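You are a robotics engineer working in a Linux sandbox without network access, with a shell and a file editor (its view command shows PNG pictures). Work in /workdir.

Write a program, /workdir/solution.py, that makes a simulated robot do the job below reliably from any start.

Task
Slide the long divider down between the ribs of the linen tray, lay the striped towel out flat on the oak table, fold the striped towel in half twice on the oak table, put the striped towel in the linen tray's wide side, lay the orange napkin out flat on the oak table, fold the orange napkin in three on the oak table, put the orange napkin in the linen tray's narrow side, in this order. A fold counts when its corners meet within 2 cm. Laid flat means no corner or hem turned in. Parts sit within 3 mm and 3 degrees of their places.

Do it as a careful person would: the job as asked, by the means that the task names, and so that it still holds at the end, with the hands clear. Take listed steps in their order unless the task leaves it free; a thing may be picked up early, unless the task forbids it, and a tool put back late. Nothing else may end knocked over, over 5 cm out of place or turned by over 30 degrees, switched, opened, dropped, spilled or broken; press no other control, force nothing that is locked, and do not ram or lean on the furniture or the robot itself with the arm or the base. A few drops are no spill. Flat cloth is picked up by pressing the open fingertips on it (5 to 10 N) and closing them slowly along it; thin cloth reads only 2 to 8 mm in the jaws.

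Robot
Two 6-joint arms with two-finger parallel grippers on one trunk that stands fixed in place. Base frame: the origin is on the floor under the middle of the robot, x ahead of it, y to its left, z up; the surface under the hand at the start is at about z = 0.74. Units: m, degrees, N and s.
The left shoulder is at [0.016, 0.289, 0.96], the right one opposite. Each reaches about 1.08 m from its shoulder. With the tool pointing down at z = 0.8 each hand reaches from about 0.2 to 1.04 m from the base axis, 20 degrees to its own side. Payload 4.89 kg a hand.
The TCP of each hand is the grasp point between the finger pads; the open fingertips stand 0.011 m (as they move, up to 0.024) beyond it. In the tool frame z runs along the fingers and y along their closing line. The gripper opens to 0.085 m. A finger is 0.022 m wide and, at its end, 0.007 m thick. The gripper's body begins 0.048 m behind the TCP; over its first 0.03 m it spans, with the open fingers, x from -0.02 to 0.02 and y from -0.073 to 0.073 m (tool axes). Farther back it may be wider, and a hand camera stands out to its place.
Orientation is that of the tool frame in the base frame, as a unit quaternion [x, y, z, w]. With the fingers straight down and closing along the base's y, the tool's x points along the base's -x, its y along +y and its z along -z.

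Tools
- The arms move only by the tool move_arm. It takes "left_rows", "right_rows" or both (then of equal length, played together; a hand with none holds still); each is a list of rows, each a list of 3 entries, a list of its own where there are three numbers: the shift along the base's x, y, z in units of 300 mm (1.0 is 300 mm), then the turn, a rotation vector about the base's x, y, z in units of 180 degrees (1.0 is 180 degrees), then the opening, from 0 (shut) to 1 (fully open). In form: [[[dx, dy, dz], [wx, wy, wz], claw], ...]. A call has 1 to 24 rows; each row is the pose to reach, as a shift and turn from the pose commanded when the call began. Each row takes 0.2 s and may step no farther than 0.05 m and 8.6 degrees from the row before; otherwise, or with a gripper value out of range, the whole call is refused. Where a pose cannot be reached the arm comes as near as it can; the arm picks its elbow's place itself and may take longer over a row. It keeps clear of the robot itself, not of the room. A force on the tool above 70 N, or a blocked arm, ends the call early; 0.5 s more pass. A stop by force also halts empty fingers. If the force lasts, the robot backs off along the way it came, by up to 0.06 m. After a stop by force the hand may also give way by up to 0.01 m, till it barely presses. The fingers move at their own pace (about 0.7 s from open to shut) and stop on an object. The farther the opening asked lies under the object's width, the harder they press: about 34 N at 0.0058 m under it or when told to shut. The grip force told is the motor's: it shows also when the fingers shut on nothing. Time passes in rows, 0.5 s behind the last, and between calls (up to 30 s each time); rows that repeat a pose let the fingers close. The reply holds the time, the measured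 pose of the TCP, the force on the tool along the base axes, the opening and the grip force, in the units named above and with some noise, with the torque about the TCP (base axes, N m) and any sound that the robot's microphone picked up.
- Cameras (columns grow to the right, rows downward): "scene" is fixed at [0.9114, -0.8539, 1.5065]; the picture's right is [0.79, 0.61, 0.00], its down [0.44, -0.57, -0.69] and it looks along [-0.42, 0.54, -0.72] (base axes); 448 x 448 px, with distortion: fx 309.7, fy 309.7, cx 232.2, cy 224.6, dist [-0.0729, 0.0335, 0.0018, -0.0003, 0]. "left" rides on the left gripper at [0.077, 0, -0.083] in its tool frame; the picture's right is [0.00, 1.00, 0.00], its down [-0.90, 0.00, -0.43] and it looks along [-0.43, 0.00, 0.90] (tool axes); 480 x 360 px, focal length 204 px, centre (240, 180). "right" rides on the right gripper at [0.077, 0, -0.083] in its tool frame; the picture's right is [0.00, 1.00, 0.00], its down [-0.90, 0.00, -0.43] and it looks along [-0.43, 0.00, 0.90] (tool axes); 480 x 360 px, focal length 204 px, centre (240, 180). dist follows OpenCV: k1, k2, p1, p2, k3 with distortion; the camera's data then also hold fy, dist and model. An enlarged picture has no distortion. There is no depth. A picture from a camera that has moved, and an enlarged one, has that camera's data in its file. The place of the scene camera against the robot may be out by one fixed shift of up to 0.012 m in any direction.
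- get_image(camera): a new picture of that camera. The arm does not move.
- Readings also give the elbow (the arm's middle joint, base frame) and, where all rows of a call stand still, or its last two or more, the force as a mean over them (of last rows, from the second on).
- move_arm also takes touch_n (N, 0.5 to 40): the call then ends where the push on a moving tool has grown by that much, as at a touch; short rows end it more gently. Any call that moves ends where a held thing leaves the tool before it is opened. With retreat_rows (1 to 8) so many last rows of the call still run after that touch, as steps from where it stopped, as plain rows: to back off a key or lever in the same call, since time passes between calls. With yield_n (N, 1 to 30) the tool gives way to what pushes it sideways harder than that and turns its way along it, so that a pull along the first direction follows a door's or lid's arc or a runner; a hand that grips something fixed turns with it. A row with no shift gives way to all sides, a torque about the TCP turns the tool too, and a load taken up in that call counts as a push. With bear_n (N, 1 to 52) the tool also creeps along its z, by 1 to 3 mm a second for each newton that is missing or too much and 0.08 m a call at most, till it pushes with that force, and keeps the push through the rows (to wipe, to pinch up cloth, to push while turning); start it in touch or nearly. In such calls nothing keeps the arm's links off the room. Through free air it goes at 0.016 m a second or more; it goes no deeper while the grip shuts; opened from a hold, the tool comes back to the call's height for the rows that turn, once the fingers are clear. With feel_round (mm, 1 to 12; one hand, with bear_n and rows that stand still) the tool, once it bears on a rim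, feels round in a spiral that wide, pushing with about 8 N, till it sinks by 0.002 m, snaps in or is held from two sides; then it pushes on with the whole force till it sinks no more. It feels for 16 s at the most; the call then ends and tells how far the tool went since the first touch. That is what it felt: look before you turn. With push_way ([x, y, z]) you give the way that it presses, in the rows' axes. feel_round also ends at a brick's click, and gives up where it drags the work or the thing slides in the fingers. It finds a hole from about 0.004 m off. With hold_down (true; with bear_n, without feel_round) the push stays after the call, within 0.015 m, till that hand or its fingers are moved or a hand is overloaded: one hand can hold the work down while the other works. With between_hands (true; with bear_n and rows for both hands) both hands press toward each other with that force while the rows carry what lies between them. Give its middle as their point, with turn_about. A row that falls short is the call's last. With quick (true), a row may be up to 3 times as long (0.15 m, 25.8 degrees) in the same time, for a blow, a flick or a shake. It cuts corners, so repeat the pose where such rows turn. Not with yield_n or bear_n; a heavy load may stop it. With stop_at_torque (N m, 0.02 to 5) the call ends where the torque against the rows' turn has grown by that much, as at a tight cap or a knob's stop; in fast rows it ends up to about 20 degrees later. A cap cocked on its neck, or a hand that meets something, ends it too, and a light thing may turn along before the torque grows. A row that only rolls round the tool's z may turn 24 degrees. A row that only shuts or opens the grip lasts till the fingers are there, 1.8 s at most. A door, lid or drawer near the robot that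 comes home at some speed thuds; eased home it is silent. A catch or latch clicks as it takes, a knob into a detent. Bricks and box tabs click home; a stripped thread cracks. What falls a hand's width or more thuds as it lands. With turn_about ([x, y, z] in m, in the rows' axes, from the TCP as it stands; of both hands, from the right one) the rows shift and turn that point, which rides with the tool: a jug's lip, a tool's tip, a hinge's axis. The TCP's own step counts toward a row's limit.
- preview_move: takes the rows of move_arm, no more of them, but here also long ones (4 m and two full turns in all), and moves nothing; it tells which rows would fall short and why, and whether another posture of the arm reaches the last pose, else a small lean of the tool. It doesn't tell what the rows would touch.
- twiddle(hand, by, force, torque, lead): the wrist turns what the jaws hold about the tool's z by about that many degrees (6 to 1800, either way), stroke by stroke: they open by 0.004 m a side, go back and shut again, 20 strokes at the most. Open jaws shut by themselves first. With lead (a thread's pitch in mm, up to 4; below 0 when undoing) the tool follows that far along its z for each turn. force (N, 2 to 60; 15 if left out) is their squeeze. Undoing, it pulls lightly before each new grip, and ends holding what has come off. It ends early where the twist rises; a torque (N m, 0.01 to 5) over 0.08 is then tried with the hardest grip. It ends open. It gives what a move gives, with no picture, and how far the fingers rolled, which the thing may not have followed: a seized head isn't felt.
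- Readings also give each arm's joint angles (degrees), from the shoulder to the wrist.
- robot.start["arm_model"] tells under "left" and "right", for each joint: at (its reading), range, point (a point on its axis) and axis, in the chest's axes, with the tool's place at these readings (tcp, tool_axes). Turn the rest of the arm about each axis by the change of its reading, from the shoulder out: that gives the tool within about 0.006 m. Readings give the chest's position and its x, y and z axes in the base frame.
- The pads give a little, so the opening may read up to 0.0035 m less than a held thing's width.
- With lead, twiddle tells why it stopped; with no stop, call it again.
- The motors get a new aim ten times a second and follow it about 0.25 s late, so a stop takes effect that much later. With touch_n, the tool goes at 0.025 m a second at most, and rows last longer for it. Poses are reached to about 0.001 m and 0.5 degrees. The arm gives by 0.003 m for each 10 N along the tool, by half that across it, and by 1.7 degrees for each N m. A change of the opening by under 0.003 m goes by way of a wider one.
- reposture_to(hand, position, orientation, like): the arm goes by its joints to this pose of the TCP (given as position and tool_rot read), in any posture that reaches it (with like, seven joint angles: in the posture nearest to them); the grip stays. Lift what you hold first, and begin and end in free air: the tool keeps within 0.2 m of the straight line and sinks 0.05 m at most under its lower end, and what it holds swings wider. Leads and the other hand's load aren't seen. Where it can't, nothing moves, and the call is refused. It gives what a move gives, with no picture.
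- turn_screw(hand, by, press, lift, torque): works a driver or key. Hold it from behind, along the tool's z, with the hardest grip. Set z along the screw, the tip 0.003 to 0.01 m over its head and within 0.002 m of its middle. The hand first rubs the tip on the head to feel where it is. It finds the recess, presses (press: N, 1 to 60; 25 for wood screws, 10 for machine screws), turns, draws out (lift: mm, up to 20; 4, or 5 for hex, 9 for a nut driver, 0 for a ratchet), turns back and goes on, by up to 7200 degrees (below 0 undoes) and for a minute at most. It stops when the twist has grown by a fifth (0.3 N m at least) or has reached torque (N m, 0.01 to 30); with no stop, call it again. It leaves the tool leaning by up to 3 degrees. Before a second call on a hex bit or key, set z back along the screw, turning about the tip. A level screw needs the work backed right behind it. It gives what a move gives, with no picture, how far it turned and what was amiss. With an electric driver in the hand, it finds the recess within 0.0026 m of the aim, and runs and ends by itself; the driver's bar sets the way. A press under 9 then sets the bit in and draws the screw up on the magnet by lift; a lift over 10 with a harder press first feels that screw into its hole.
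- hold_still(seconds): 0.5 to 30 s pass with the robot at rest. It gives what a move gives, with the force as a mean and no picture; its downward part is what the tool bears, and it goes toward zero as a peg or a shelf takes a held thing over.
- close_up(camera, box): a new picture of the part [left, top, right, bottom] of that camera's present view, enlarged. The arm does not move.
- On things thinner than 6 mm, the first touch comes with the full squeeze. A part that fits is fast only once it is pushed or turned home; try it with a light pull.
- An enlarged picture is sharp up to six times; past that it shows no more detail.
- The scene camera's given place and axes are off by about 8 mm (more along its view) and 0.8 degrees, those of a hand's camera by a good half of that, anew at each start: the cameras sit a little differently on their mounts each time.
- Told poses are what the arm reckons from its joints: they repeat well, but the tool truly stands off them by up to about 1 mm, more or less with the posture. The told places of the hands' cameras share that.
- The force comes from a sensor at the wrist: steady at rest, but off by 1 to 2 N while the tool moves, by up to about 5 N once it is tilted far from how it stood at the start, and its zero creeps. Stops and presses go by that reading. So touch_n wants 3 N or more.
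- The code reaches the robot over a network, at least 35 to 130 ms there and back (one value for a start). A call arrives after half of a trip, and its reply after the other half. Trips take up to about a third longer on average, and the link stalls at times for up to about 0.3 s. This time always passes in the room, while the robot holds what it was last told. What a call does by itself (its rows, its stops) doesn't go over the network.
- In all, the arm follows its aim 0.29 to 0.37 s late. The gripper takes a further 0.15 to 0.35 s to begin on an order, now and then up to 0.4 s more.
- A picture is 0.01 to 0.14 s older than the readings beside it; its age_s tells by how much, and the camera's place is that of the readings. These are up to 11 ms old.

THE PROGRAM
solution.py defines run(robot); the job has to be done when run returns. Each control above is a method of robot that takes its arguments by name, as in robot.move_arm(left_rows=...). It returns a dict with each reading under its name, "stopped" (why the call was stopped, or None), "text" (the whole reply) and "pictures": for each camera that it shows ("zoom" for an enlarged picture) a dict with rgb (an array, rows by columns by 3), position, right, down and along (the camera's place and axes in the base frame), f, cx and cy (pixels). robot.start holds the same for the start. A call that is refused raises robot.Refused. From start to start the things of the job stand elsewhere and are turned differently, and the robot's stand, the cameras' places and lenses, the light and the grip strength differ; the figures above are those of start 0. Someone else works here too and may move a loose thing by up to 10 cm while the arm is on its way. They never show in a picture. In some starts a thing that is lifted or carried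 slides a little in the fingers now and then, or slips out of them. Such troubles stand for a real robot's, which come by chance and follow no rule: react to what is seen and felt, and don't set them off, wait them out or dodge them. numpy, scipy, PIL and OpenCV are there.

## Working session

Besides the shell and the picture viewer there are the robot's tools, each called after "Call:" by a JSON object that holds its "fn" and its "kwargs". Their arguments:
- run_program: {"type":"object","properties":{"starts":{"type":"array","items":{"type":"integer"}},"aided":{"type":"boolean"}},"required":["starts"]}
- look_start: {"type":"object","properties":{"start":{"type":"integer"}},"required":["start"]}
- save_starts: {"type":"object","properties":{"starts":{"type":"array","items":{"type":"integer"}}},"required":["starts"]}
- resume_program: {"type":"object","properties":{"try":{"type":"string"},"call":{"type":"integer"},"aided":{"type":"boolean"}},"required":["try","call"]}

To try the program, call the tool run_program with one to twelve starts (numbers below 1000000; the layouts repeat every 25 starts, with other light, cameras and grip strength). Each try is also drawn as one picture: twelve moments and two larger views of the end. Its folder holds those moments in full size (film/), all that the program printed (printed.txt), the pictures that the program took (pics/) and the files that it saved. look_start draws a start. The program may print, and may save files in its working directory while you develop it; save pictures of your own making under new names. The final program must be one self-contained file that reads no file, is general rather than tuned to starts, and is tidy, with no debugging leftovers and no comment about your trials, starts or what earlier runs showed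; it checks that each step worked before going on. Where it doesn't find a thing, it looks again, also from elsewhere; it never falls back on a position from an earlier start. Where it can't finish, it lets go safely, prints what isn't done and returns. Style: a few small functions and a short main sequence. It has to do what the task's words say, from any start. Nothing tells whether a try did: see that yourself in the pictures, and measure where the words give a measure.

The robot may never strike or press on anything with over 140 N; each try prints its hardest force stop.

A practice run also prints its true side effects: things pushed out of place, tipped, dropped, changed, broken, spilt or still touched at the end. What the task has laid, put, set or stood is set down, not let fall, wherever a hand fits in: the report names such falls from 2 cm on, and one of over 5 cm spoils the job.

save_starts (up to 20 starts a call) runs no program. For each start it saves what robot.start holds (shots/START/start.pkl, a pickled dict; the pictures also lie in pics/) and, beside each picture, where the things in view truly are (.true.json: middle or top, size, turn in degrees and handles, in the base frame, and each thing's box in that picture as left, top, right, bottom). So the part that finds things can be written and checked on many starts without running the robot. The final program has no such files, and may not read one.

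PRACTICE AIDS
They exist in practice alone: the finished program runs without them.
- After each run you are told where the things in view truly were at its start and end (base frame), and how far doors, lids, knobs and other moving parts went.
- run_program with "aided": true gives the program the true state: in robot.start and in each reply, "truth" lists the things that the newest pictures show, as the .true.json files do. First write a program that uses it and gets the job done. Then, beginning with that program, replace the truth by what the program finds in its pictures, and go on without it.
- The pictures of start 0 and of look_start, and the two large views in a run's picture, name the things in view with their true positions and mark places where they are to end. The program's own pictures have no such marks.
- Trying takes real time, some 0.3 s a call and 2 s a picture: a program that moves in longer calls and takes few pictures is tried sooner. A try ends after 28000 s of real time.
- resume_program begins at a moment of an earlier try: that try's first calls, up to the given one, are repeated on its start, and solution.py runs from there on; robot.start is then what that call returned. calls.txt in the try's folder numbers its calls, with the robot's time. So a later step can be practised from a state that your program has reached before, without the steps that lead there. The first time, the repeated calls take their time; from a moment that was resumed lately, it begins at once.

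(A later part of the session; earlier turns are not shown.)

```bash
cd /workdir && cat dev/e.py && cat dev/dbg.py && cat dev/b.sh dev/sum.py dev/at.sh
```

```text
KEYS = [0.591, 0.653, 0.662, 0.657, 0.746, 0.608, 0.689, 0.633, 0.619, 0.73, 0.712, 0.593]
def variant(k): return dict(k=k, arc=[0.055, 0.09, 0.15][k % 3], two=k % 2, gap=[0.04, 0.055][k // 2 % 2], wipe=k // 6)
def mean(*p): return at(np.mean(p, 0))
def rigid(g):
    mid = mean(*(p for p, r in g.values())); line0 = heading(g["left"][0] - g["right"][0])
    def pose(c, z, line=line0, roll=0):
        R = turn(UP, (line - line0 + 180) % 360 - 180)
        return loose({h: (at(c + R.apply(p - mid), z), turn(way(line), roll) * R * r) for h, (p, r) in g.items()})
    return mid, line0 % 360, pose
frame = rigid
def flatten(b, N, tab, L, goal):
    edge = tab[0] - 0.39; y = tab[1] - 0.215
    def G(x): return loose({"left": (at([x, y]), tool(0, -4))})
    for k in range(4):
        p, q, P, Q = side(outline(N), -X); m, M = mean(p, q), mean(P, Q); u = flat(M - m)
        b.go({"right": (at([0.5, y - 0.35], 0.25), tool(45))})
        drag(b, loose({"left": (m + u * 0.027, tool(heading(p - q) % 180 - 90, -4))}), G(edge + 0.008), gap=0.08)
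        if np.linalg.norm(M - m) > L - 0.085: drag(b, G(edge + 0.115), *[G(edge + 0.008)] * 5, G(edge + 0.11), gap=0.08)
        top_view(b, N, "c")
        p, q, P, Q = side(outline(N), X); a = heading(p - q) % 180 - 90
        drag(b, loose({"right": (mean(p, q) - way(a) * 0.014, tool(a, -10))}), loose({"right": (at([goal + L, y]), tool(0, -10))}), gap=0.08)
        if top_view(b, N, "p") > 0.96 and np.linalg.norm(own(N)[:, None] - outline(N), axis=2).min(1).max() < 0.006: report(b, N, "flat"); return True
def eye(h, p, z, yaw, pitch):
    r = tool(yaw, pitch); return {h: (at(p, z) + r.apply([-0.077, 0, 0.107]), r, OPEN)}
def collect(b, tab, t):
    for x, pitch in ((0.5, -25), (0.6, 0)):
        b.go({**eye("left", [x, 0.42], 0.5, 0, pitch), **eye("right", [x, -0.2], 0.5, 0, pitch)}, hold=3); snap(b, "left", "survey"); snap(b, "right", "survey")
    c = np.array([max(tab[0] - 0.19, 0.48), tab[1] - 0.28])
    for h, s in (("right", 1), ("left", -1)):
        if s < 0: b.go({"right": (at([0.45, -0.65], 0.3), tool(0))})
        for dy, z, yaw, pitch in ((-0.09, 0.34, 0, -20), (0.11, 0.24, 0, -25), (-0.06 * s, 0.34, 90 * s, -5), (0.08 * s, 0.28, -80 * s, -10)):
            b.go(eye(h, c + [0, dy], z, yaw, pitch), hold=3); snap(b, h, "cal")
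    b.go(eye("left", t["linen tray"]["centre"], 0.36, t["linen tray"]["yaw"] + 90, -12), hold=3); snap(b, "left", "T")
    d = KNOWN["long divider"]; b.go(eye("left", d["centre"], 0.377, d["yaw"], -12), hold=3); snap(b, "left", "D")
    b.go({"right": (at([0.55, tab[1] - 0.3], 0.2), tool(0))})
def overhang(b, N, tab, over):
    x = tab[0] - 0.29; edge = tab[1] + 0.6
    p, q, P, Q = side(outline(N), Y); d = flat(p + q - P - Q); m = mean(p, q) - d * 0.075
    tow(b, "left", m, heading(d), [at([x - 0.015, tab[1] + 0.02])] * int(m[1] < tab[1]) + [at([x, edge - 0.1])], off=-90, pitch=-12, tail=0.2)
    snap(b, "left", "towed"); p, q, P, Q = side(outline(N), Y); d = flat(p + q - P - Q); x = mean(p, q)[0]
    drag(b, {"left": (mean(p, q) - d * 0.08, tool(0, -12))}, {"left": (at([x, edge + over]) - d * 0.08, tool(0, -12))}, gap=0.07)
    snap(b, "left", "over"); fit(N, "Eo"); p, q, P, Q = side(outline(N), Y)
    e = at([(p[0] + q[0]) / 2, edge]); edge_bite(b, e, 52)
    return e, mean(p, q), mean(P, Q)
def spare(p, r):
    for a in range(0, 30, 2):
        q = turn(Y, a) * r
        if np.linalg.norm((p - q.apply(UP * WRIST) - SHOULDER["left"])[:2]) > 0.3: break
    return {"left": (p, q)}
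def stow(b, N, tab, w, L, V):
    b.go({"right": (at([0.5, -0.5], 0.25), tool(45))})
    p = overhang(b, N, tab, 0.027)[0]
    D = way(w["yaw"] + 90); mid = at(w["top"]); end = max(0.145 - L, -0.11) + 0.025; free = L - 0.02
    sweep(b, "left", p, -Y, 1, ((0.03, 0.07, 35), (0.06, 0.16, 15), (0.08, L + 0.075, 0)), step=0.025)
    x = 0.2 if V["wipe"] else 0.15
    sweep(b, "left", mid, D, 1, ((x, L + 0.075, 15),), step=0.03, hold=6); show(b, "hang", at(mid + D * x, 0.17), 0.2)
    sweep(b, "left", mid, D, 1, ((x, free + 0.015, 20), (0.095, free - 0.02, 30), (0.135 - free + 0.05, 0.045, 30), (end + 0.015, 0.026, 28), (end, 0.024, 28)), step=0.02)
    drop(b, "left", -D); tray_view(b, N, mid)
def towel(b, V, tab, t):
    edge = tab[0] - 0.39; p, q, P, Q = side(outline(NAPKIN), -X); u = flat(P + Q - p - q); m = mean(p, q) + u * 0.07
    if min(p[0], q[0]) < edge + 0.49: drag(b, one("right", m, heading(u)), one("right", [edge + 0.575, tab[1] - 0.18], 0), gap=0.05)
    N = TOWEL; p, q, P, Q = side(outline(N), X); a = heading(P - Q) % 180; m = mean(p, q, P, Q)
    b.go({"right": (at(m, 0.15), tool(a))})
    drag(b, one("right", m, a), one("right", [edge + 0.33, m[1]], 90), one("right", [edge + 0.28, tab[1] - 0.215], 90), gap=0.07); top_view(b, N, "towed")
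    if not flatten(b, N, tab, 0.448, edge + 0.02): return
    c = own(N); m = at(c.mean(0)); v = flat(c[0] - c[2]); p, q = at(c[0] - v * 0.035) - m, at(c[2] + v * 0.035) - m
    a = heading(c[0] + c[1] - c[2] - c[3]) % 360; goal = at([min(tab[0] - 0.135, 0.56), tab[1] - 0.335])
    def two(s): R = turn(UP, (121 - a) * s); o = m + (goal - m) * s; return loose({"left": (o + R.apply(p), R * tool(-30, -18 * (1 - s))), "right": (o + R.apply(q), R * tool(120))})
    drag(b, *map(two, np.linspace(0, 1, 10)), gap=0.04); top_view(b, N, "spun", 31)
    c = own(N); p, q = mean(c[0], c[1]), mean(c[3], c[2]); v = flat(p - q)
    g = pair(at(p - v * 0.022), at(q + v * 0.022)); pinch(b, g, 0.04)
    u = lay(b, g, 0.125, at([tab[0] - 0.135, tab[1] - 0.3]), 105); top_view(b, N, "fold1", 15); errs(b, N, "E1", u, ((1, 0), (2, 3)))
    b.go({"right": (at([0.5, -0.5], 0.25), tool(45))})
    e, p, q = overhang(b, N, tab, 0.024); L = 0.448; d = flat(q - p); A = V["arc"]
    b.go(*(spare(at(q + d * (x - L), z), rolled(-Y, roll, 1)) for x, z, roll in ((0.06, 0.05, 10), (0.11, min(A, 0.09), -35), (0.14, min(A, 0.115), -45), (0.19, A, -45), (0.25, A, -45), (0.31, min(A, 0.13), -45), (0.37, min(A, 0.08), -45), (L - 0.02, 0.018, -45))), step=0.025); snap(b, "left", "down2")
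    drop(b, "left", d); b.go(eye("left", q + Y * 0.11 + X * 0.03, 0.28, 0, -10)); snap(b, "left", "fold2"); report(b, N, "fold2"); errs(b, N, "E2", d, ((0, 3), (1, 3), (2, 3)))
    stow(b, N, tab, t["linen tray's wide side"], 0.222, V); errs(b, N, "E3", X, ((0, 3), (1, 3), (2, 3)))
    return True
def napkin(b, V, tab, t):
    N = NAPKIN; L = 0.277; log("> |"); edge = tab[0] - 0.39; y = tab[1] - 0.215; x = max(0.45, edge + 0.1)
    c = own(N); a = heading(c[2] - c[3]) + 90
    b.go({"left": (at([0.45, tab[1] + 0.15], 0.25), tool(-45)), "right": (at(c.mean(0) - X * 0.1, 0.15), tool(a))})
    drag(b, one("right", outline(N).mean(0) - X * 0.03, a), one("right", [edge + 0.4, y - 0.06], a), one("right", [x, y + 0.03], 0), gap=0.08); top_view(b, N, "ntowed")
    p, q, P, Q = side(outline(N), X); a = heading(p - q) % 180 - 90
    drag(b, one("right", mean(p, q) - way(a) * 0.014, a), one("right", [x + 0.22, y], 0), gap=0.08); top_view(b, N, "np")
    if not flatten(b, N, tab, L, max(0.38, edge + 0.05)): return
    def line_at(t):
        p, q, P, Q = side(outline(N), -X); p, q = sorted((at(p + (P - p) * t), at(q + (Q - q) * t)), key=lambda p: -p[1]); v = flat(p - q)
        return pair(p - v * 0.022, q + v * 0.033)
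    g = line_at(1 / 3); pinch(b, g, V["gap"]); mid, line, pose = frame(g); H = V["gap"] / 2; R = L / 3 - H; u = way(line - 90); A = R + 0.008
    if V["two"]:
        lay(b, g, L * 2 / 3 - H, at([0.6, y - 0.02]), 90); top_view(b, N, "z1")
        g = line_at(0.5); g = {h: (p, turn(Y, -1.5) * r) for h, (p, r) in g.items()}; pinch(b, g, V["gap"])
        lay(b, g, R, at([0.58, y - 0.02]), 100)
    else:
        b.go(pose(mid, 0.012), pose(mid + u * R * 0.3, A * 0.7), pose(mid + u * R, A, line, 15), step=0.015); snap(b, "right", "apex"); report(b, N, "apex")
        p, q, P, Q = side(own(N), X); end = mean(p, q) - u * H + Y * 0.0055; line = heading(p - q) % 180; u = way(line - 90)
        b.go(pose(end - u * R * 0.35, A * 0.65, line, 40), pose(end, 0.018, line, 40), step=0.015); snap(b, "right", "down"); report(b, N, "down")
        b.shift(g, turn(way(line), 40).apply(-u) * 0.012, 0.03, rows=3); b.shift(g, u * 0.035 + UP * 0.02, step=0.015); b.shift(g, UP * 0.09)
    def Z(tag, u): fit(N, tag); errs(b, N, "H", u, ((1, 0), (2, 3)))
    top_view(b, N, "z"); report(b, N, "z"); fit(N, "Ez"); log("> H" + mm(np.linalg.norm((own(N) - np.roll(own(N), 1, 0))[:, :2], axis=1)))
    stow(b, N, tab, t["linen tray's narrow side"], 0.27, V); fit(N, "E3"); log("> H" + mm(np.linalg.norm((own(N) - np.roll(own(N), 1, 0))[:, :2], axis=1)))
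def run(robot):
    b = Arms(robot); note(b); t = dict(KNOWN); tab = np.array(t["oak table"]["top"])
    V = variant(KEYS.index(t["linen tray"]["centre"][0])); log(V)
    towel(b, V, tab, t) and napkin(b, V, tab, t)
import pickle, time
np.set_printoptions(precision=4, suppress=True, linewidth=200)
TOWEL, NAPKIN = "striped towel", "orange napkin"
KNOWN = {}; COUNT = [0]
def log(*a):
    with open("log.txt", "a") as f: print(*a, file=f)
def mm(v): return str(np.round(np.asarray(v) * 1000).astype(int).tolist()).replace(" ", "")
def note(b):
    KNOWN.update({x["name"]: x for x in (b.last.get("truth") or [])})
    extra = [l for l in b.last["text"].split("\n") if not l.startswith(("left_", "right_", "chest", "time", "left joints", "right joints", "hardest")) and "stops so far" not in l]
    if extra: log("   !", b.last["time"], " | ".join(extra)[:200])
def own(N): return np.array(KNOWN[N]["own_corners"])
def outline(N): return np.array(KNOWN[N]["corners"])
def grips(b, hs): return " ".join("%s%.1f/%d" % (h[0], b.width(h) * 1000, b.last[h + "_gripper_force"]) for h in hs)
def keep(tag, p, rep=None):
    cv2.imwrite(f"s{COUNT[0]:02d}_{tag}.png", p["rgb"][..., ::-1])
    if rep: pickle.dump(dict(pic=p, truth=rep.get("truth")), open(f"s{COUNT[0]:02d}_{tag}.pkl", "wb"))
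    COUNT[0] += 1
def snap(b, h, tag=""):
    rep = b.robot.get_image(camera=h); keep(h[0] + tag, rep["pictures"][h], rep)
    KNOWN.update({x["name"]: x for x in (rep.get("truth") or [])})
def show(b, tag, c, rad=0.27):
    if not hasattr(b, "scene"): b.scene = b.robot.get_image(camera="scene")["pictures"]["scene"]
    p = b.scene; d = np.array(c) - p["position"]; z = d @ p["along"]
    u, v, r = p["cx"] + p["f"] * (d @ p["right"]) / z, p["cy"] + p["f"] * (d @ p["down"]) / z, p["f"] * rad / z
    rep = b.robot.close_up(camera="scene", box=[int(np.clip(x, 0, 448)) for x in (u - r, v - 0.75 * r, u + r, v + 0.75 * r)])
    keep(tag, rep["pictures"]["zoom"], rep); KNOWN.update({x["name"]: x for x in (rep.get("truth") or [])})
def report(b, N, tag):
    t = KNOWN[N]; c = own(N)
    log("##", tag, "t", b.last["time"], "open", t["lies_open"], "top", t["top_z"], "sides", mm(np.linalg.norm(c - np.roll(c, 1, 0), axis=1)), "own", mm(c), "outline", mm(outline(N)[:, :2]))
    return t["lies_open"]
def top_view(b, N, tag, line=90):
    c = outline(N).mean(0); v = way(line); r = tool(line, -5)
    b.go({"left": (at([0.5, c[1] + 0.42], 0.21), tool(-45)), "right": (np.maximum(at(c - v * 0.04, 0.36) + r.apply([-0.077, 0, 0.107]), [0.40, -9, 0]), r, OPEN)})
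    snap(b, "right", tag)
    return report(b, N, tag)
def fit(N, tag):
    o = outline(N); log(">", tag + mm(np.linalg.norm(own(N)[:, None, :2] - o[None, :, :2], axis=2).min(1)) + mm(np.linalg.norm(o - np.roll(o, 1, 0), axis=1)))
#!/bin/bash
cd /workdir; cat dev/m1.py dev/dbg.py dev/c1.py dev/e.py > solution.py; for a in "$@"; do echo "$a" >> solution.py; done; python3 -c "import solution"
import sys,glob,re
for d in sorted(glob.glob(f'runs/{sys.argv[1]}_*'),key=lambda d:int(d.split('start')[1])):
    out=[]
    for l in open(d+'/log.txt'):
        if l.startswith('{'): out.append(re.sub(r"['{} ]","",l.strip()))
        elif l.startswith('## EXC'): out.append(l.strip())
        elif l.startswith('##'): w=l.split(); out.append(f'{w[1]}:{w[5]}')
        elif l.startswith('>'): out.append(l[1:].strip().replace('|','\n'))
        elif l.startswith('   !') and ('held thing' not in l or 'reach' in l): out.append('!'+('LEANT' if 'leant' in l else 'reach' if 'out of reach' in l else 'left' if 'held thing' in l else 'force' if 'force' in l else l[5:60]))
    print(d.split('_')[1][5:],' '.join(out))
#!/bin/bash
# usage: at.sh RUN TAG -> call number of the move before that report
t=$(grep "## $2 " runs/$1/log.txt | head -1 | awk '{print $4}'); grep " $t s move_arm" runs/$1/calls.txt | tail -1
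```

```bash
cd /workdir && ls runs/043_start0 && python3 dev/sum.py 043 | cut -c1-700 && cat dev/mont.py dev/crop.py
```

```text
calls.txt
film
film.png
log.txt
pics
printed.txt
s00_rtowed.pkl
s00_rtowed.png
s01_rc.pkl
s01_rc.png
s02_rp.pkl
s02_rp.png
s03_rc.pkl
s03_rc.png
s04_rp.pkl
s04_rp.png
s05_rc.pkl
s05_rc.png
s06_rp.pkl
s06_rp.png
s07_rspun.pkl
s07_rspun.png
s08_rfold1.pkl
s08_rfold1.png
s09_ltowed.pkl
s09_ltowed.png
s10_lover.pkl
s10_lover.png
s11_le1.pkl
s11_le1.png
s12_le3.pkl
s12_le3.png
s13_ldown2.pkl
s13_ldown2.png
s14_lfold2.pkl
s14_lfold2.png
s15_ltowed.pkl
s15_ltowed.png
s16_lover.pkl
s16_lover.png
s17_le1.pkl
s17_le1.png
s18_le3.pkl
s18_le3.png
s19_hang.pkl
s19_hang.png
s20_ltray.pkl
s20_ltray.png
s21_rntowed.pkl
s21_rntowed.png
s22_rnp.pkl
s22_rnp.png
s23_rc.pkl
s23_rc.png
s24_rp.pkl
s24_rp.png
s25_rapex.pkl
s25_rapex.png
s26_rdown.pkl
s26_rdown.png
s27_rz.pkl
s27_rz.png
s28_ltowed.pkl
s28_ltowed.png
s29_lover.pkl
s29_lover.png
s30_le1.pkl
s30_le1.png
s31_le3.pkl
s31_le3.png
s32_hang.pkl
s32_hang.png
s33_ltray.pkl
s33_ltray.png
solution.py
0 k:0,arc:0.055,two:0,gap:0.04,wipe:0 towed:0.46 !reach !reach c:0.84 p:0.9 !reach c:0.76 p:0.97 !reach c:0.8 p:1.0 flat:1.0 spun:1.0 l2.3/33 r2.3/33 fold1:0.53 E1[-3,-5,3,-7] Eo[0,6,0,8][145,453,145,443] B l2.3/34 fold2:0.27 E2[13,7,7,4,8,4] Eo[0,8,7,14][149,223,141,211] B l4.3/34 tray:0.24 E3[24,-12,15,-8,16,-4] 
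 ntowed:0.5 np:0.97 !reach c:0.82 p:1.0 flat:1.0 l1.7/34 r1.7/33 apex:0.43 down:0.36 !reach !reach z:0.36 z:0.36 Ez[40,28,0,1][269,88,273,85] H[47,259,102,274] Eo[31,30,0,18][272,85,279,82] B l2.3/34 tray:0.34 E3[15,18,14,0][91,267,81,242] H[77,255,92,228]
1 k:1,arc:0.09,two:1,gap:0.04,wipe:0 towed:0.46 c:0.69 p:0.91 c:0.76 p:1.0 flat:1.0 spun:1.0 l2.5/29 r1.9/35 fold1:0.53 E1[-1,-8,3,-9] Eo[0,5,0,9][128,454,147,443] B l2.5/35 fold2:0.27 E2[21,15,13,13,9,2] Eo[18,12,0,8][148,211,146,210] B l3.7/34 tray:0.26 E3[37,-5,24,1,24,-3] 
 ntowed:0.49 np:0.86 c:0.82 p:0.99 flat:0.99 l1.5/20 r1.5/33 z1:0.61 l0.0/15 r0.0/14 z:0.66 z:0.66 Ez[66,93,0,0][186,277,167,256] H[122,239,93,277] Eo[66,92,0,0][270,167,251,189] B l1.5/35 tray:0.4 E3[63,69,0,37][256,66,264,100] H[85,176,69,232]
2 k:2,arc:0.15,two:0,gap:0.055,wipe:0 towed:0.46 c:0.69 p:0.92 c:0.75 p:1.0 flat:1.0 spun:1.0 l2.3/20 r2.3/18 fold1:0.53 E1[-3,-7,3,-8] Eo[0,6,0,8][146,455,146,445] B l2.7/20 fold2:0.27 E2[14,7,7,3,7,4] Eo[0,9,8,16][149,221,142,211] B l5.3/13 tray:0.26 E3[33,4,34,12,32,4] 
 ntowed:0.5 np:0.86 c:0.83 p:1.0 flat:1.0 l7.6/15 r2.3/19 apex:0.43 down:0.39 z:0.41 z:0.41 Ez[0,0,0,0][98,267,106,271] H[98,267,106,271] Eo[0,0,0,0][99,268,122,266] B l2.7/19 tray:0.35 E3[0,0,4,0][234,83,263,96] H[82,263,93,230]
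3 k:3,arc:0.055,two:1,gap:0.055,wipe:0 towed:0.47 c:0.84 p:0.91 c:0.76 p:1.0 flat:1.0 spun:1.0 l2.8/14 r2.5/11 fold1:0.53 E1[0,-9,4,-9] Eo[0,7,0,10][145,456,145,447] B l2.5/33 fold2:0.27 E2[20,5,14,6,10,4] Eo[0,6,10,21][150,224,143,216] B l4.5/25 tray:0.27 E3[61,0,51,4,42,1] 
 ntowed:0.49 np:0.85 c:0.8 p:1.0 flat:1.0 l2.0/30 r2.0/12 z1:0.56 l2.0/28 r7.6/23 z:0.35 z:0.35 Ez[0,0,28,0][66,232,111,270] H[61,270,100,210] Eo[0,0,26,0][61,231,113,269] B l3.6/21 tray:0.29 E3[31,29,0,0][78,266,59,252] H[51,242,66,265]
4 k:4,arc:0.09,two:0,gap:0.04,wipe:0 towed:0.46 c:0.84 p:0.9 c:0.75 p:1.0 flat:1.0 spun:1.0 l2.4/34 r2.0/35 fold1:0.53 E1[-1,-7,4,-8] Eo[0,7,0,9][147,456,145,445] B l2.4/34 fold2:0.27 E2[16,5,10,4,9,3] Eo[0,5,6,15][149,222,144,209] B l4.0/34 tray:0.26 E3[24,-10,25,0,24,4] 
 ntowed:0.47 np:0.85 c:0.83 p:1.0 flat:1.0 l1.6/32 r7.2/4 apex:0.43 down:0.37 !reach !reach z:0.38 z:0.38 Ez[0,28,0,0][287,88,274,80] H[78,266,108,274] Eo[0,28,0,6][82,288,88,271] B l2.4/35 tray:0.37 E3[0,0,0,0][77,259,97,270] H[74,258,97,270]
5 k:8,arc:0.15,two:0,gap:0.04,wipe:1 towed:0.46 c:0.69 p:0.91 c:0.74 p:1.0 flat:1.0 spun:1.0 l2.4/29 r2.4/27 fold1:0.53 E1[-2,-5,4,-9] Eo[0,5,0,10][145,454,145,446] B l2.4/33 fold2:0.27 E2[14,7,6,4,9,4] Eo[0,9,6,16][149,221,141,210] B l4.5/6 tray:0.27 E3[11,10,14,24,12,-2] 
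 ntowed:0.5 np:0.86 c:0.83 p:1.0 flat:1.0 l2.1/32 r2.1/25 apex:0.42 down:0.4 z:0.43 z:0.43 Ez[0,0,0,0][272,112,271,88] H[87,272,112,271] Eo[0,0,0,0][91,274,113,270] B l2.4/34 tray:0.41 E3[0,26,0,0][276,94,292,87] H[93,272,107,276]
6 k:9,arc:0.055,two:1,gap:0.04,wipe:1 towed:0.47 c:0.84 p:0.91 c:0.76 p:1.0 flat:1.0 spun:1.0 l2.8/29 r2.5/28 fold1:0.53 E1[-1,-8,3,-9] Eo[0,6,0,9][129,455,146,444] B l2.5/28 fold2:0.27 E2[21,15,15,13,9,3] Eo[0,6,16,25][149,224,135,211] B l3.9/28 tray:0.27 E3[13,6,12,11,10,9] 
 ntowed:0.5 np:0.86 c:0.83 p:1.0 flat:1.0 l2.0/28 r5.3/3 z1:0.7 l1.7/28 r2.0/28 z:0.38 z:0.38 Ez[0,35,18,17][66,273,102,284] H[64,266,57,265] Eo[0,36,17,16][67,274,102,280] B l2.8/17 tray:0.41 E3[34,48,30,17][271,96,271,114] H[61,275,41,268]
9 k:10,arc:0.09,two:0,gap:0.055,wipe:1 towed:0.46 c:0.69 p:0.91 c:0.76 p:1.0 flat:1.0 spun:1.0 l2.4/44 r1.9/44 fold1:0.53 E1[-2,-7,3,-10] Eo[0,6,0,11][145,455,145,445] B l2.4/44 fold2:0.27 E2[18,7,11,5,10,4] Eo[0,8,9,18][149,223,142,210] B l4.1/34 tray:0.27 E3[13,4,11,5,10,8] 
 ntowed:0.41 np:0.85 c:0.88 p:1.0 flat:1.0 l6.5/11 r7.9/36 apex:0.44 down:0.39 z:0.39 z:0.39 Ez[0,19,0,0][95,280,88,272] H[93,262,97,272] Eo[0,15,0,0][98,283,86,270] B l2.9/44 tray:0.37 E3[0,12,0,0][278,100,279,88] H[100,272,80,278]
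11 k:11,arc:0.15,two:1,gap:0.055,wipe:1 towed:0.46 c:0.69 p:0.92 c:0.75 p:0.92 c:0.75 p:1.0 c:0.8 p:1.0 flat:1.0 spun:1.0 l2.2/35 r2.2/36 fold1:0.53 E1[-2,-5,3,-6] Eo[0,4,0,6][145,452,146,444] B l2.2/35 fold2:0.27 E2[21,4,16,3,7,2] Eo[0,4,13,21][150,224,144,218] B l4.1/35 tray:0.27 E3[9,-6,10,-2,8,5] 
 ntowed:0.53 np:0.82 c:0.83 p:1.0 flat:1.0 l6.3/11 r8.1/18 z1:0.63 l2.2/35 r5.9/4 z:0.41 z:0.41 Ez[0,0,0,8][100,277,124,254] H[105,254,124,270] !reach Eo[0,0,0,7][105,275,121,263] B l2.2/35 tray:0.34 E3[16,83,0,12][283,63,279,65] H[59,215,84,268]
13 k:6,arc:0.055,two:0,gap:0.055,wipe:1 towed:0.46 c:0.69 p:0.91 c:0.74 p:1.0 flat:1.0 spun:1.0 l2.3/34 r2.3/34 fold1:0.53 E1[-1,-7,4,-9] Eo[0,7,0,9][146,456,146,447] B l2.3/33 fold2:0.27 E2[16,6,10,5,9,3] Eo[0,6,8,17][149,223,143,210] B l4.0/32 tray:0.28 E3[6,-7,7,0,8,8] 
 ntowed:0.49 np:0.86 c:0.85 p:1.0 flat:1.0 l4.8/4 r8.5/15 apex:0.42 down:0.37 z:0.38 z:0.38 Ez[0,0,0,9][270,110,267,79] H[69,270,110,269] Eo[0,0,0,14][83,268,113,267] B l2.9/17 tray:0.38 E3[0,0,0,20][277,84,273,108] H[65,273,108,277]
16 k:5,arc:0.15,two:1,gap:0.04,wipe:0 towed:0.46 c:0.69 p:0.91 c:0.75 p:0.99 c:0.81 p:1.0 flat:1.0 spun:1.0 l2.3/34 r2.3/34 fold1:0.53 E1[-3,-4,1,-7] Eo[0,6,0,6][143,454,147,447] B l2.3/34 fold2:0.27 E2[12,6,5,2,6,1] Eo[0,9,8,14][150,221,141,211] B l3.6/34 tray:0.26 E3[49,-12,45,-5,40,4] 
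 ntowed:0.5 np:0.85 c:0.84 p:1.0 flat:1.0 l2.1/35 r1.6/34 z1:0.58 l2.3/34 r2.1/35 z:0.5 z:0.5 Ez[0,56,0,10][239,134,266,89] H[85,211,126,229] Eo[0,57,0,9][93,238,127,281] B l2.3/34 tray:0.32 E3[0,57,0,9][254,88,273,72] H[87,200,118,265]
23 k:7,arc:0.09,two:1,gap:0.055,wipe:1 towed:0.46 c:0.69 p:0.92 c:0.74 p:1.0 flat:1.0 spun:1.0 l2.4/21 r2.4/22 fold1:0.53 E1[0,-5,3,-9] Eo[0,4,0,9][144,451,146,441] B l2.7/21 fold2:0.27 E2[26,10,21,6,9,3] Eo[0,7,19,27][151,221,144,215] B l4.5/21 tray:0.27 E3[17,3,13,5,9,6] 
 ntowed:0.49 np:0.85 c:0.84 p:0.99 c:0.93 p:1.0 flat:1.0 l4.8/4 r3.9/3 z1:0.68 l3.6/2 r2.1/21 z:0.38 z:0.38 Ez[24,42,0,24][102,275,84,269] H[16,254,77,269] Eo[24,40,0,22][99,269,84,271] B l2.7/16 tray:0.43 E3[17,55,35,25][101,266,121,274] H[12,275,32,271]
import sys,glob,os
from PIL import Image, ImageDraw
out=sys.argv[1]; cols=int(sys.argv[2]); fs=sys.argv[3:]
ims=[Image.open(f).convert('RGB') for f in fs]
sc=float(os.environ.get('SC',1))
ims=[i.resize((int(i.width*sc),int(i.height*sc)),Image.LANCZOS) for i in ims]
w=max(i.width for i in ims);h=max(i.height for i in ims)
M=Image.new('RGB',(w*cols,h*((len(ims)+cols-1)//cols)))
for k,(i,f) in enumerate(zip(ims,fs)):
    ImageDraw.Draw(i).text((2,2),'/'.join(f.replace('/pics','').split('/')[-2:]),fill=(255,255,0))
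    M.paste(i,(w*(k%cols),h*(k//cols)))
M.save(out)
import sys,cv2,numpy as np,os
import os
if os.path.exists(sys.argv[1]): os.remove(sys.argv[1])
out,cols=sys.argv[1],int(sys.argv[2]); x0,y0,x1,y1=map(int,os.environ.get('BOX','80,0,420,230').split(',')); sc=float(os.environ.get('SC',1))
ims=[]
for f in sys.argv[3:]:
    a=cv2.resize(cv2.imread(f)[y0:y1,x0:x1],None,fx=sc,fy=sc,interpolation=cv2.INTER_CUBIC)
    cv2.putText(a,f.replace('runs/','').replace('start','').replace('.png',''),(2,11),0,0.4,(0,255,255),1); ims.append(a)
while len(ims)%cols: ims.append(ims[0]*0)
cv2.imwrite(out,np.vstack([np.hstack(ims[i:i+cols]) for i in range(0,len(ims),cols)]))
```

```bash
cd /workdir && SC=1.0 BOX=80,20,400,250 python3 dev/crop.py /tmp/a.png 4 runs/043_start{0,2,4,5,9,13}/s*_rz.png runs/043_start{5,9,13}/s*_ltray.png
```

```text
(no output)
```

View /tmp/a.png

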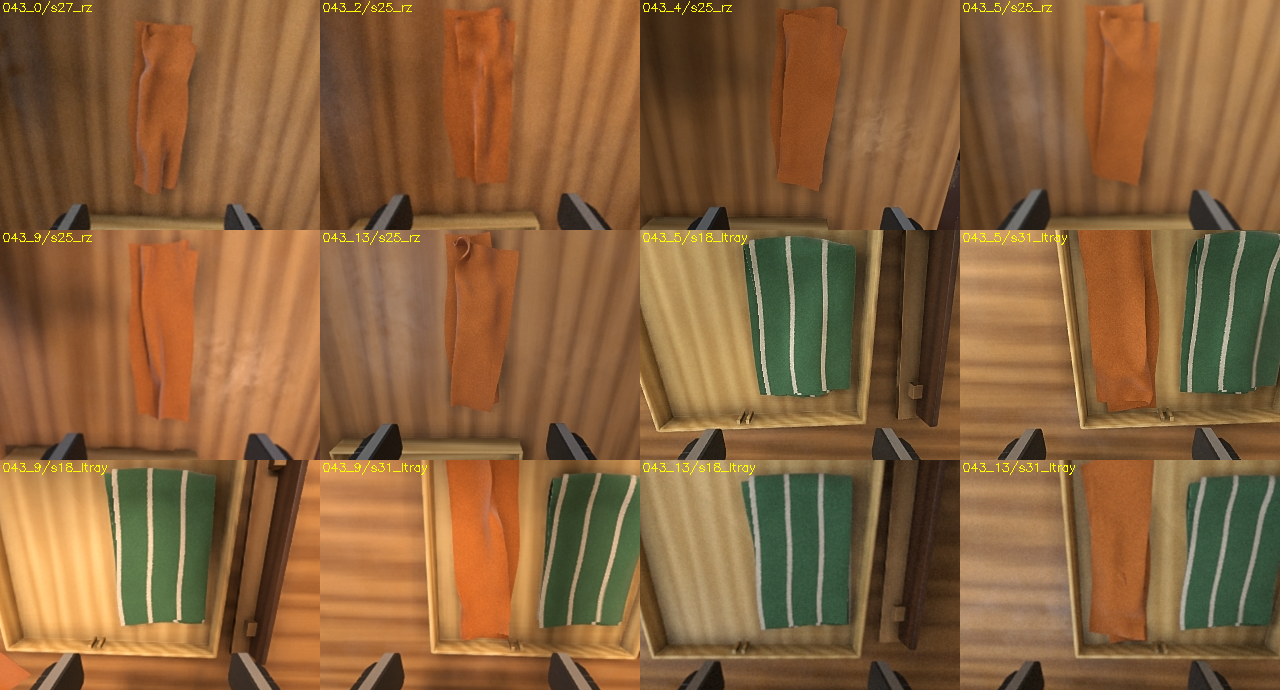

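View /workdir/runs/043_start9/film.png

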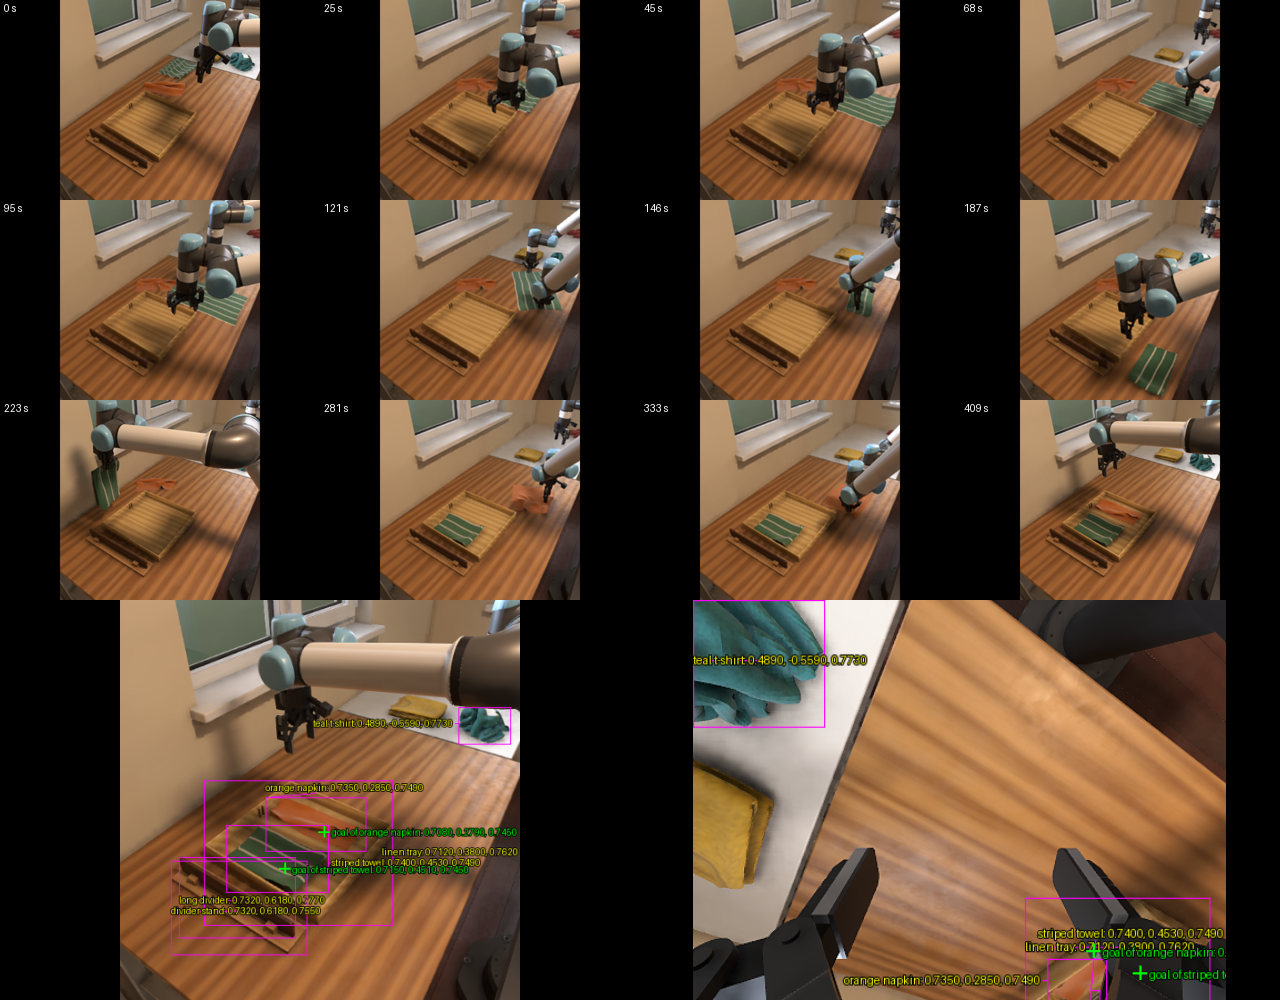

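```bash
cd /workdir && SC=0.85 BOX=50,0,430,360 python3 dev/crop.py /tmp/a.png 4 runs/043_start{5,13,2,9}/s*_r{apex,down}.png; for s in 5 13 2 9 4 0; do grep -E "## (flat|apex|down|z) " runs/043_start$s/log.txt | tail -5 | head -4 | sed 's/outline.*//; s/ t [0-9.]*//; s/sides [^ ]*//'; done
```

```text
## flat open 1.0 top 0.745  own [[397,49,741],[389,-219,741],[668,-231,741],[667,41,741]] 
## apex open 0.42 top 0.829  own [[550,56,756],[538,-217,746],[638,-243,741],[651,30,741]] 
## down open 0.4 top 0.765  own [[569,41,755],[544,-227,741],[649,-249,741],[647,22,741]] 
## z open 0.43 top 0.767  own [[562,41,753],[539,-230,741],[649,-249,741],[647,22,741]] 
## flat open 1.0 top 0.745  own [[398,-47,741],[388,-312,741],[667,-331,741],[668,-59,741]] 
## apex open 0.42 top 0.829  own [[557,-40,760],[525,-307,742],[638,-328,741],[636,-55,741]] 
## down open 0.37 top 0.775  own [[564,-40,749],[545,-311,741],[638,-326,741],[634,-58,741]] 
## z open 0.38 top 0.77  own [[567,-39,741],[530,-306,741],[638,-327,741],[633,-58,741]] 
## flat open 1.0 top 0.744  own [[394,150,741],[390,-115,741],[667,-131,741],[663,140,741]] 
## apex open 0.43 top 0.828  own [[539,153,753],[508,-113,759],[639,-135,741],[636,137,741]] 
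## down open 0.39 top 0.769  own [[551,139,741],[552,-131,743],[649,-147,741],[644,125,741]] 
## z open 0.41 top 0.761  own [[547,136,741],[545,-131,741],[650,-147,741],[644,124,741]] 
## flat open 1.0 top 0.747  own [[396,155,741],[391,-108,741],[667,-132,741],[667,141,741]] 
## apex open 0.44 top 0.835  own [[543,155,744],[501,-104,759],[635,-137,741],[645,137,741]] 
## down open 0.39 top 0.783  own [[556,141,761],[541,-125,759],[646,-141,741],[642,130,741]] 
## z open 0.39 top 0.767  own [[549,136,760],[550,-126,767],[646,-143,741],[642,129,741]] 
## flat open 1.0 top 0.745  own [[407,1,741],[399,-265,741],[679,-280,741],[677,-11,741]] 
## apex open 0.43 top 0.828  own [[577,6,754],[529,-260,741],[647,-291,741],[668,-19,741]] 
## down open 0.37 top 0.764  own [[593,-5,755],[546,-269,741],[653,-297,741],[662,-22,741]] 
## z open 0.38 top 0.759  own [[585,-5,758],[548,-268,741],[652,-296,741],[661,-22,741]] 
## flat open 1.0 top 0.749  own [[400,-48,741],[391,-303,741],[668,-332,741],[670,-58,741]] 
## apex open 0.43 top 0.829  own [[557,-42,785],[541,-303,748],[633,-340,741],[656,-67,741]] 
## down open 0.36 top 0.774  own [[608,-59,745],[546,-315,741],[641,-345,741],[652,-72,741]] 
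## z open 0.36 top 0.77  own [[606,-58,744],[542,-309,741],[638,-344,741],[651,-70,741]] 
```

View /tmp/a.png

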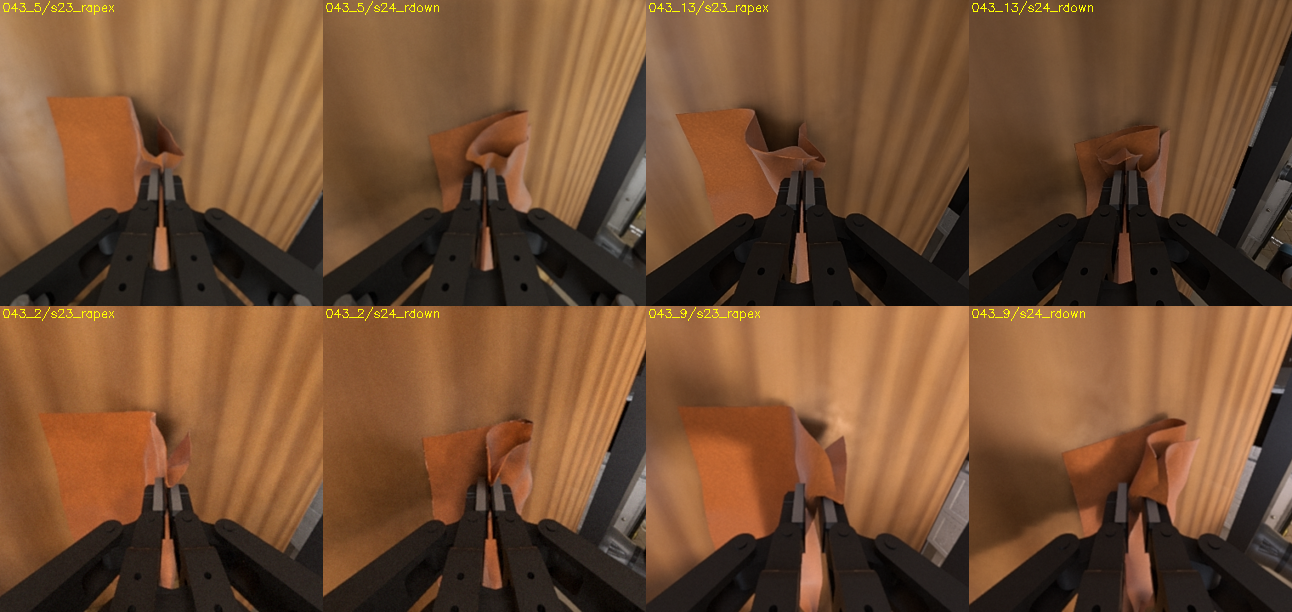

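```bash
cd /workdir && cat > /tmp/l.py <<'E'
import json,glob,numpy as np
for s in range(25):
    T={}
    for f in glob.glob(f'shots/{s}/**/*.true.json',recursive=True):
        d=json.load(open(f)); d=d if isinstance(d,list) else d.get('things',d)
        T.update({x['name']:x for x in d})
    tab=np.array(T['oak table']['top'][:2])
    def r(n):
        if n not in T: return None
        c=np.array(T[n]['corners'])[:,:2]-tab
        return np.round(np.r_[c.min(0),c.max(0)]*100).astype(int).tolist()
    print(s,tab,T['linen tray']['centre'][0],'T',r('striped towel'),'N',r('orange napkin'))
print(list(T)); print(T['orange napkin'])
E
python3 /tmp/l.py
```

```text
0 [0.58 0.02] 0.591 T [5, -58, 28, -29] N [-1, -25, 28, -7]
1 [0.63 0.07] 0.653 T [3, -60, 26, -31] N [7, -28, 36, -3]
2 [0.63 0.22] 0.662 T [10, -58, 32, -29] N [8, -27, 36, -9]
3 [0.63 0.12] 0.657 T [9, -59, 32, -30] N [3, -24, 31, -2]
4 [0.73 0.07] 0.746 T [8, -60, 31, -30] N [3, -26, 31, -8]
5 [0.58 0.12] 0.619 T [4, -59, 27, -30] N [7, -26, 37, -5]
6 [0.68 0.17] 0.73 T [3, -60, 26, -31] N [1, -29, 30, -4]
7 [0.68 0.07] 0.711 T [4, -58, 27, -29] N [2, -28, 30, -7]
8 [0.63 0.07] 0.687 T [9, -60, 31, -30] N [3, -27, 31, -7]
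9 [0.68 0.22] 0.712 T [9, -59, 32, -30] N [1, -26, 28, -4]
10 [0.58 0.07] 0.605 T [8, -60, 32, -30] N [-1, -28, 26, -9]
11 [0.58 0.17] 0.593 T [8, -60, 31, -31] N [1, -28, 28, -12]
12 [0.63 0.12] 0.663 T [9, -58, 32, -29] N [10, -23, 37, -9]
13 [0.63 0.02] 0.689 T [8, -59, 31, -30] N [9, -27, 35, -10]
14 [0.68 0.12] 0.704 T [10, -59, 32, -30] N [5, -26, 33, -5]
15 [0.68 0.12] 0.715 T [5, -60, 28, -31] N [1, -30, 29, -9]
16 [0.58 0.07] 0.608 T [-1, -60, 22, -31] N [0, -29, 28, -11]
17 [0.63 0.02] 0.67 T [9, -59, 31, -30] N [7, -26, 34, -6]
18 [0.63 0.12] 0.676 T [11, -58, 33, -30] N [5, -25, 33, -7]
19 [0.58 0.12] 0.596 T [7, -59, 29, -30] N [2, -28, 33, -6]
20 [0.58 0.12] 0.618 T [5, -58, 27, -30] N [4, -27, 32, -9]
21 [0.63 0.07] 0.677 T [0, -59, 23, -30] N [5, -21, 32, -7]
22 [0.58 0.12] 0.605 T [3, -60, 26, -30] N [4, -28, 33, -8]
23 [0.58 0.17] 0.633 T [5, -58, 27, -30] N [7, -28, 36, -5]
24 [0.58 0.07] 0.629 T [4, -60, 27, -30] N [7, -25, 36, -6]
['linen tray', 'long divider', 'striped towel', 'oak table', "linen tray's wide side", 'orange napkin', "linen tray's narrow side", 'divider stand', 'folded yellow t-shirt']
{'name': 'orange napkin', 'centre': [0.79, -0.083, 0.744], 'corners': [[0.647, -0.122, 0.75], [0.898, -0.182, 0.741], [0.937, -0.026, 0.741], [0.677, 0.009, 0.741]], 'top_z': 0.761, 'own_corners': [[0.654, -0.078, 0.741], [0.904, -0.151, 0.741], [0.937, -0.026, 0.741], [0.677, 0.009, 0.741]], 'lies_open': 0.52, 'box': [40, 127, 133, 249]}
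```

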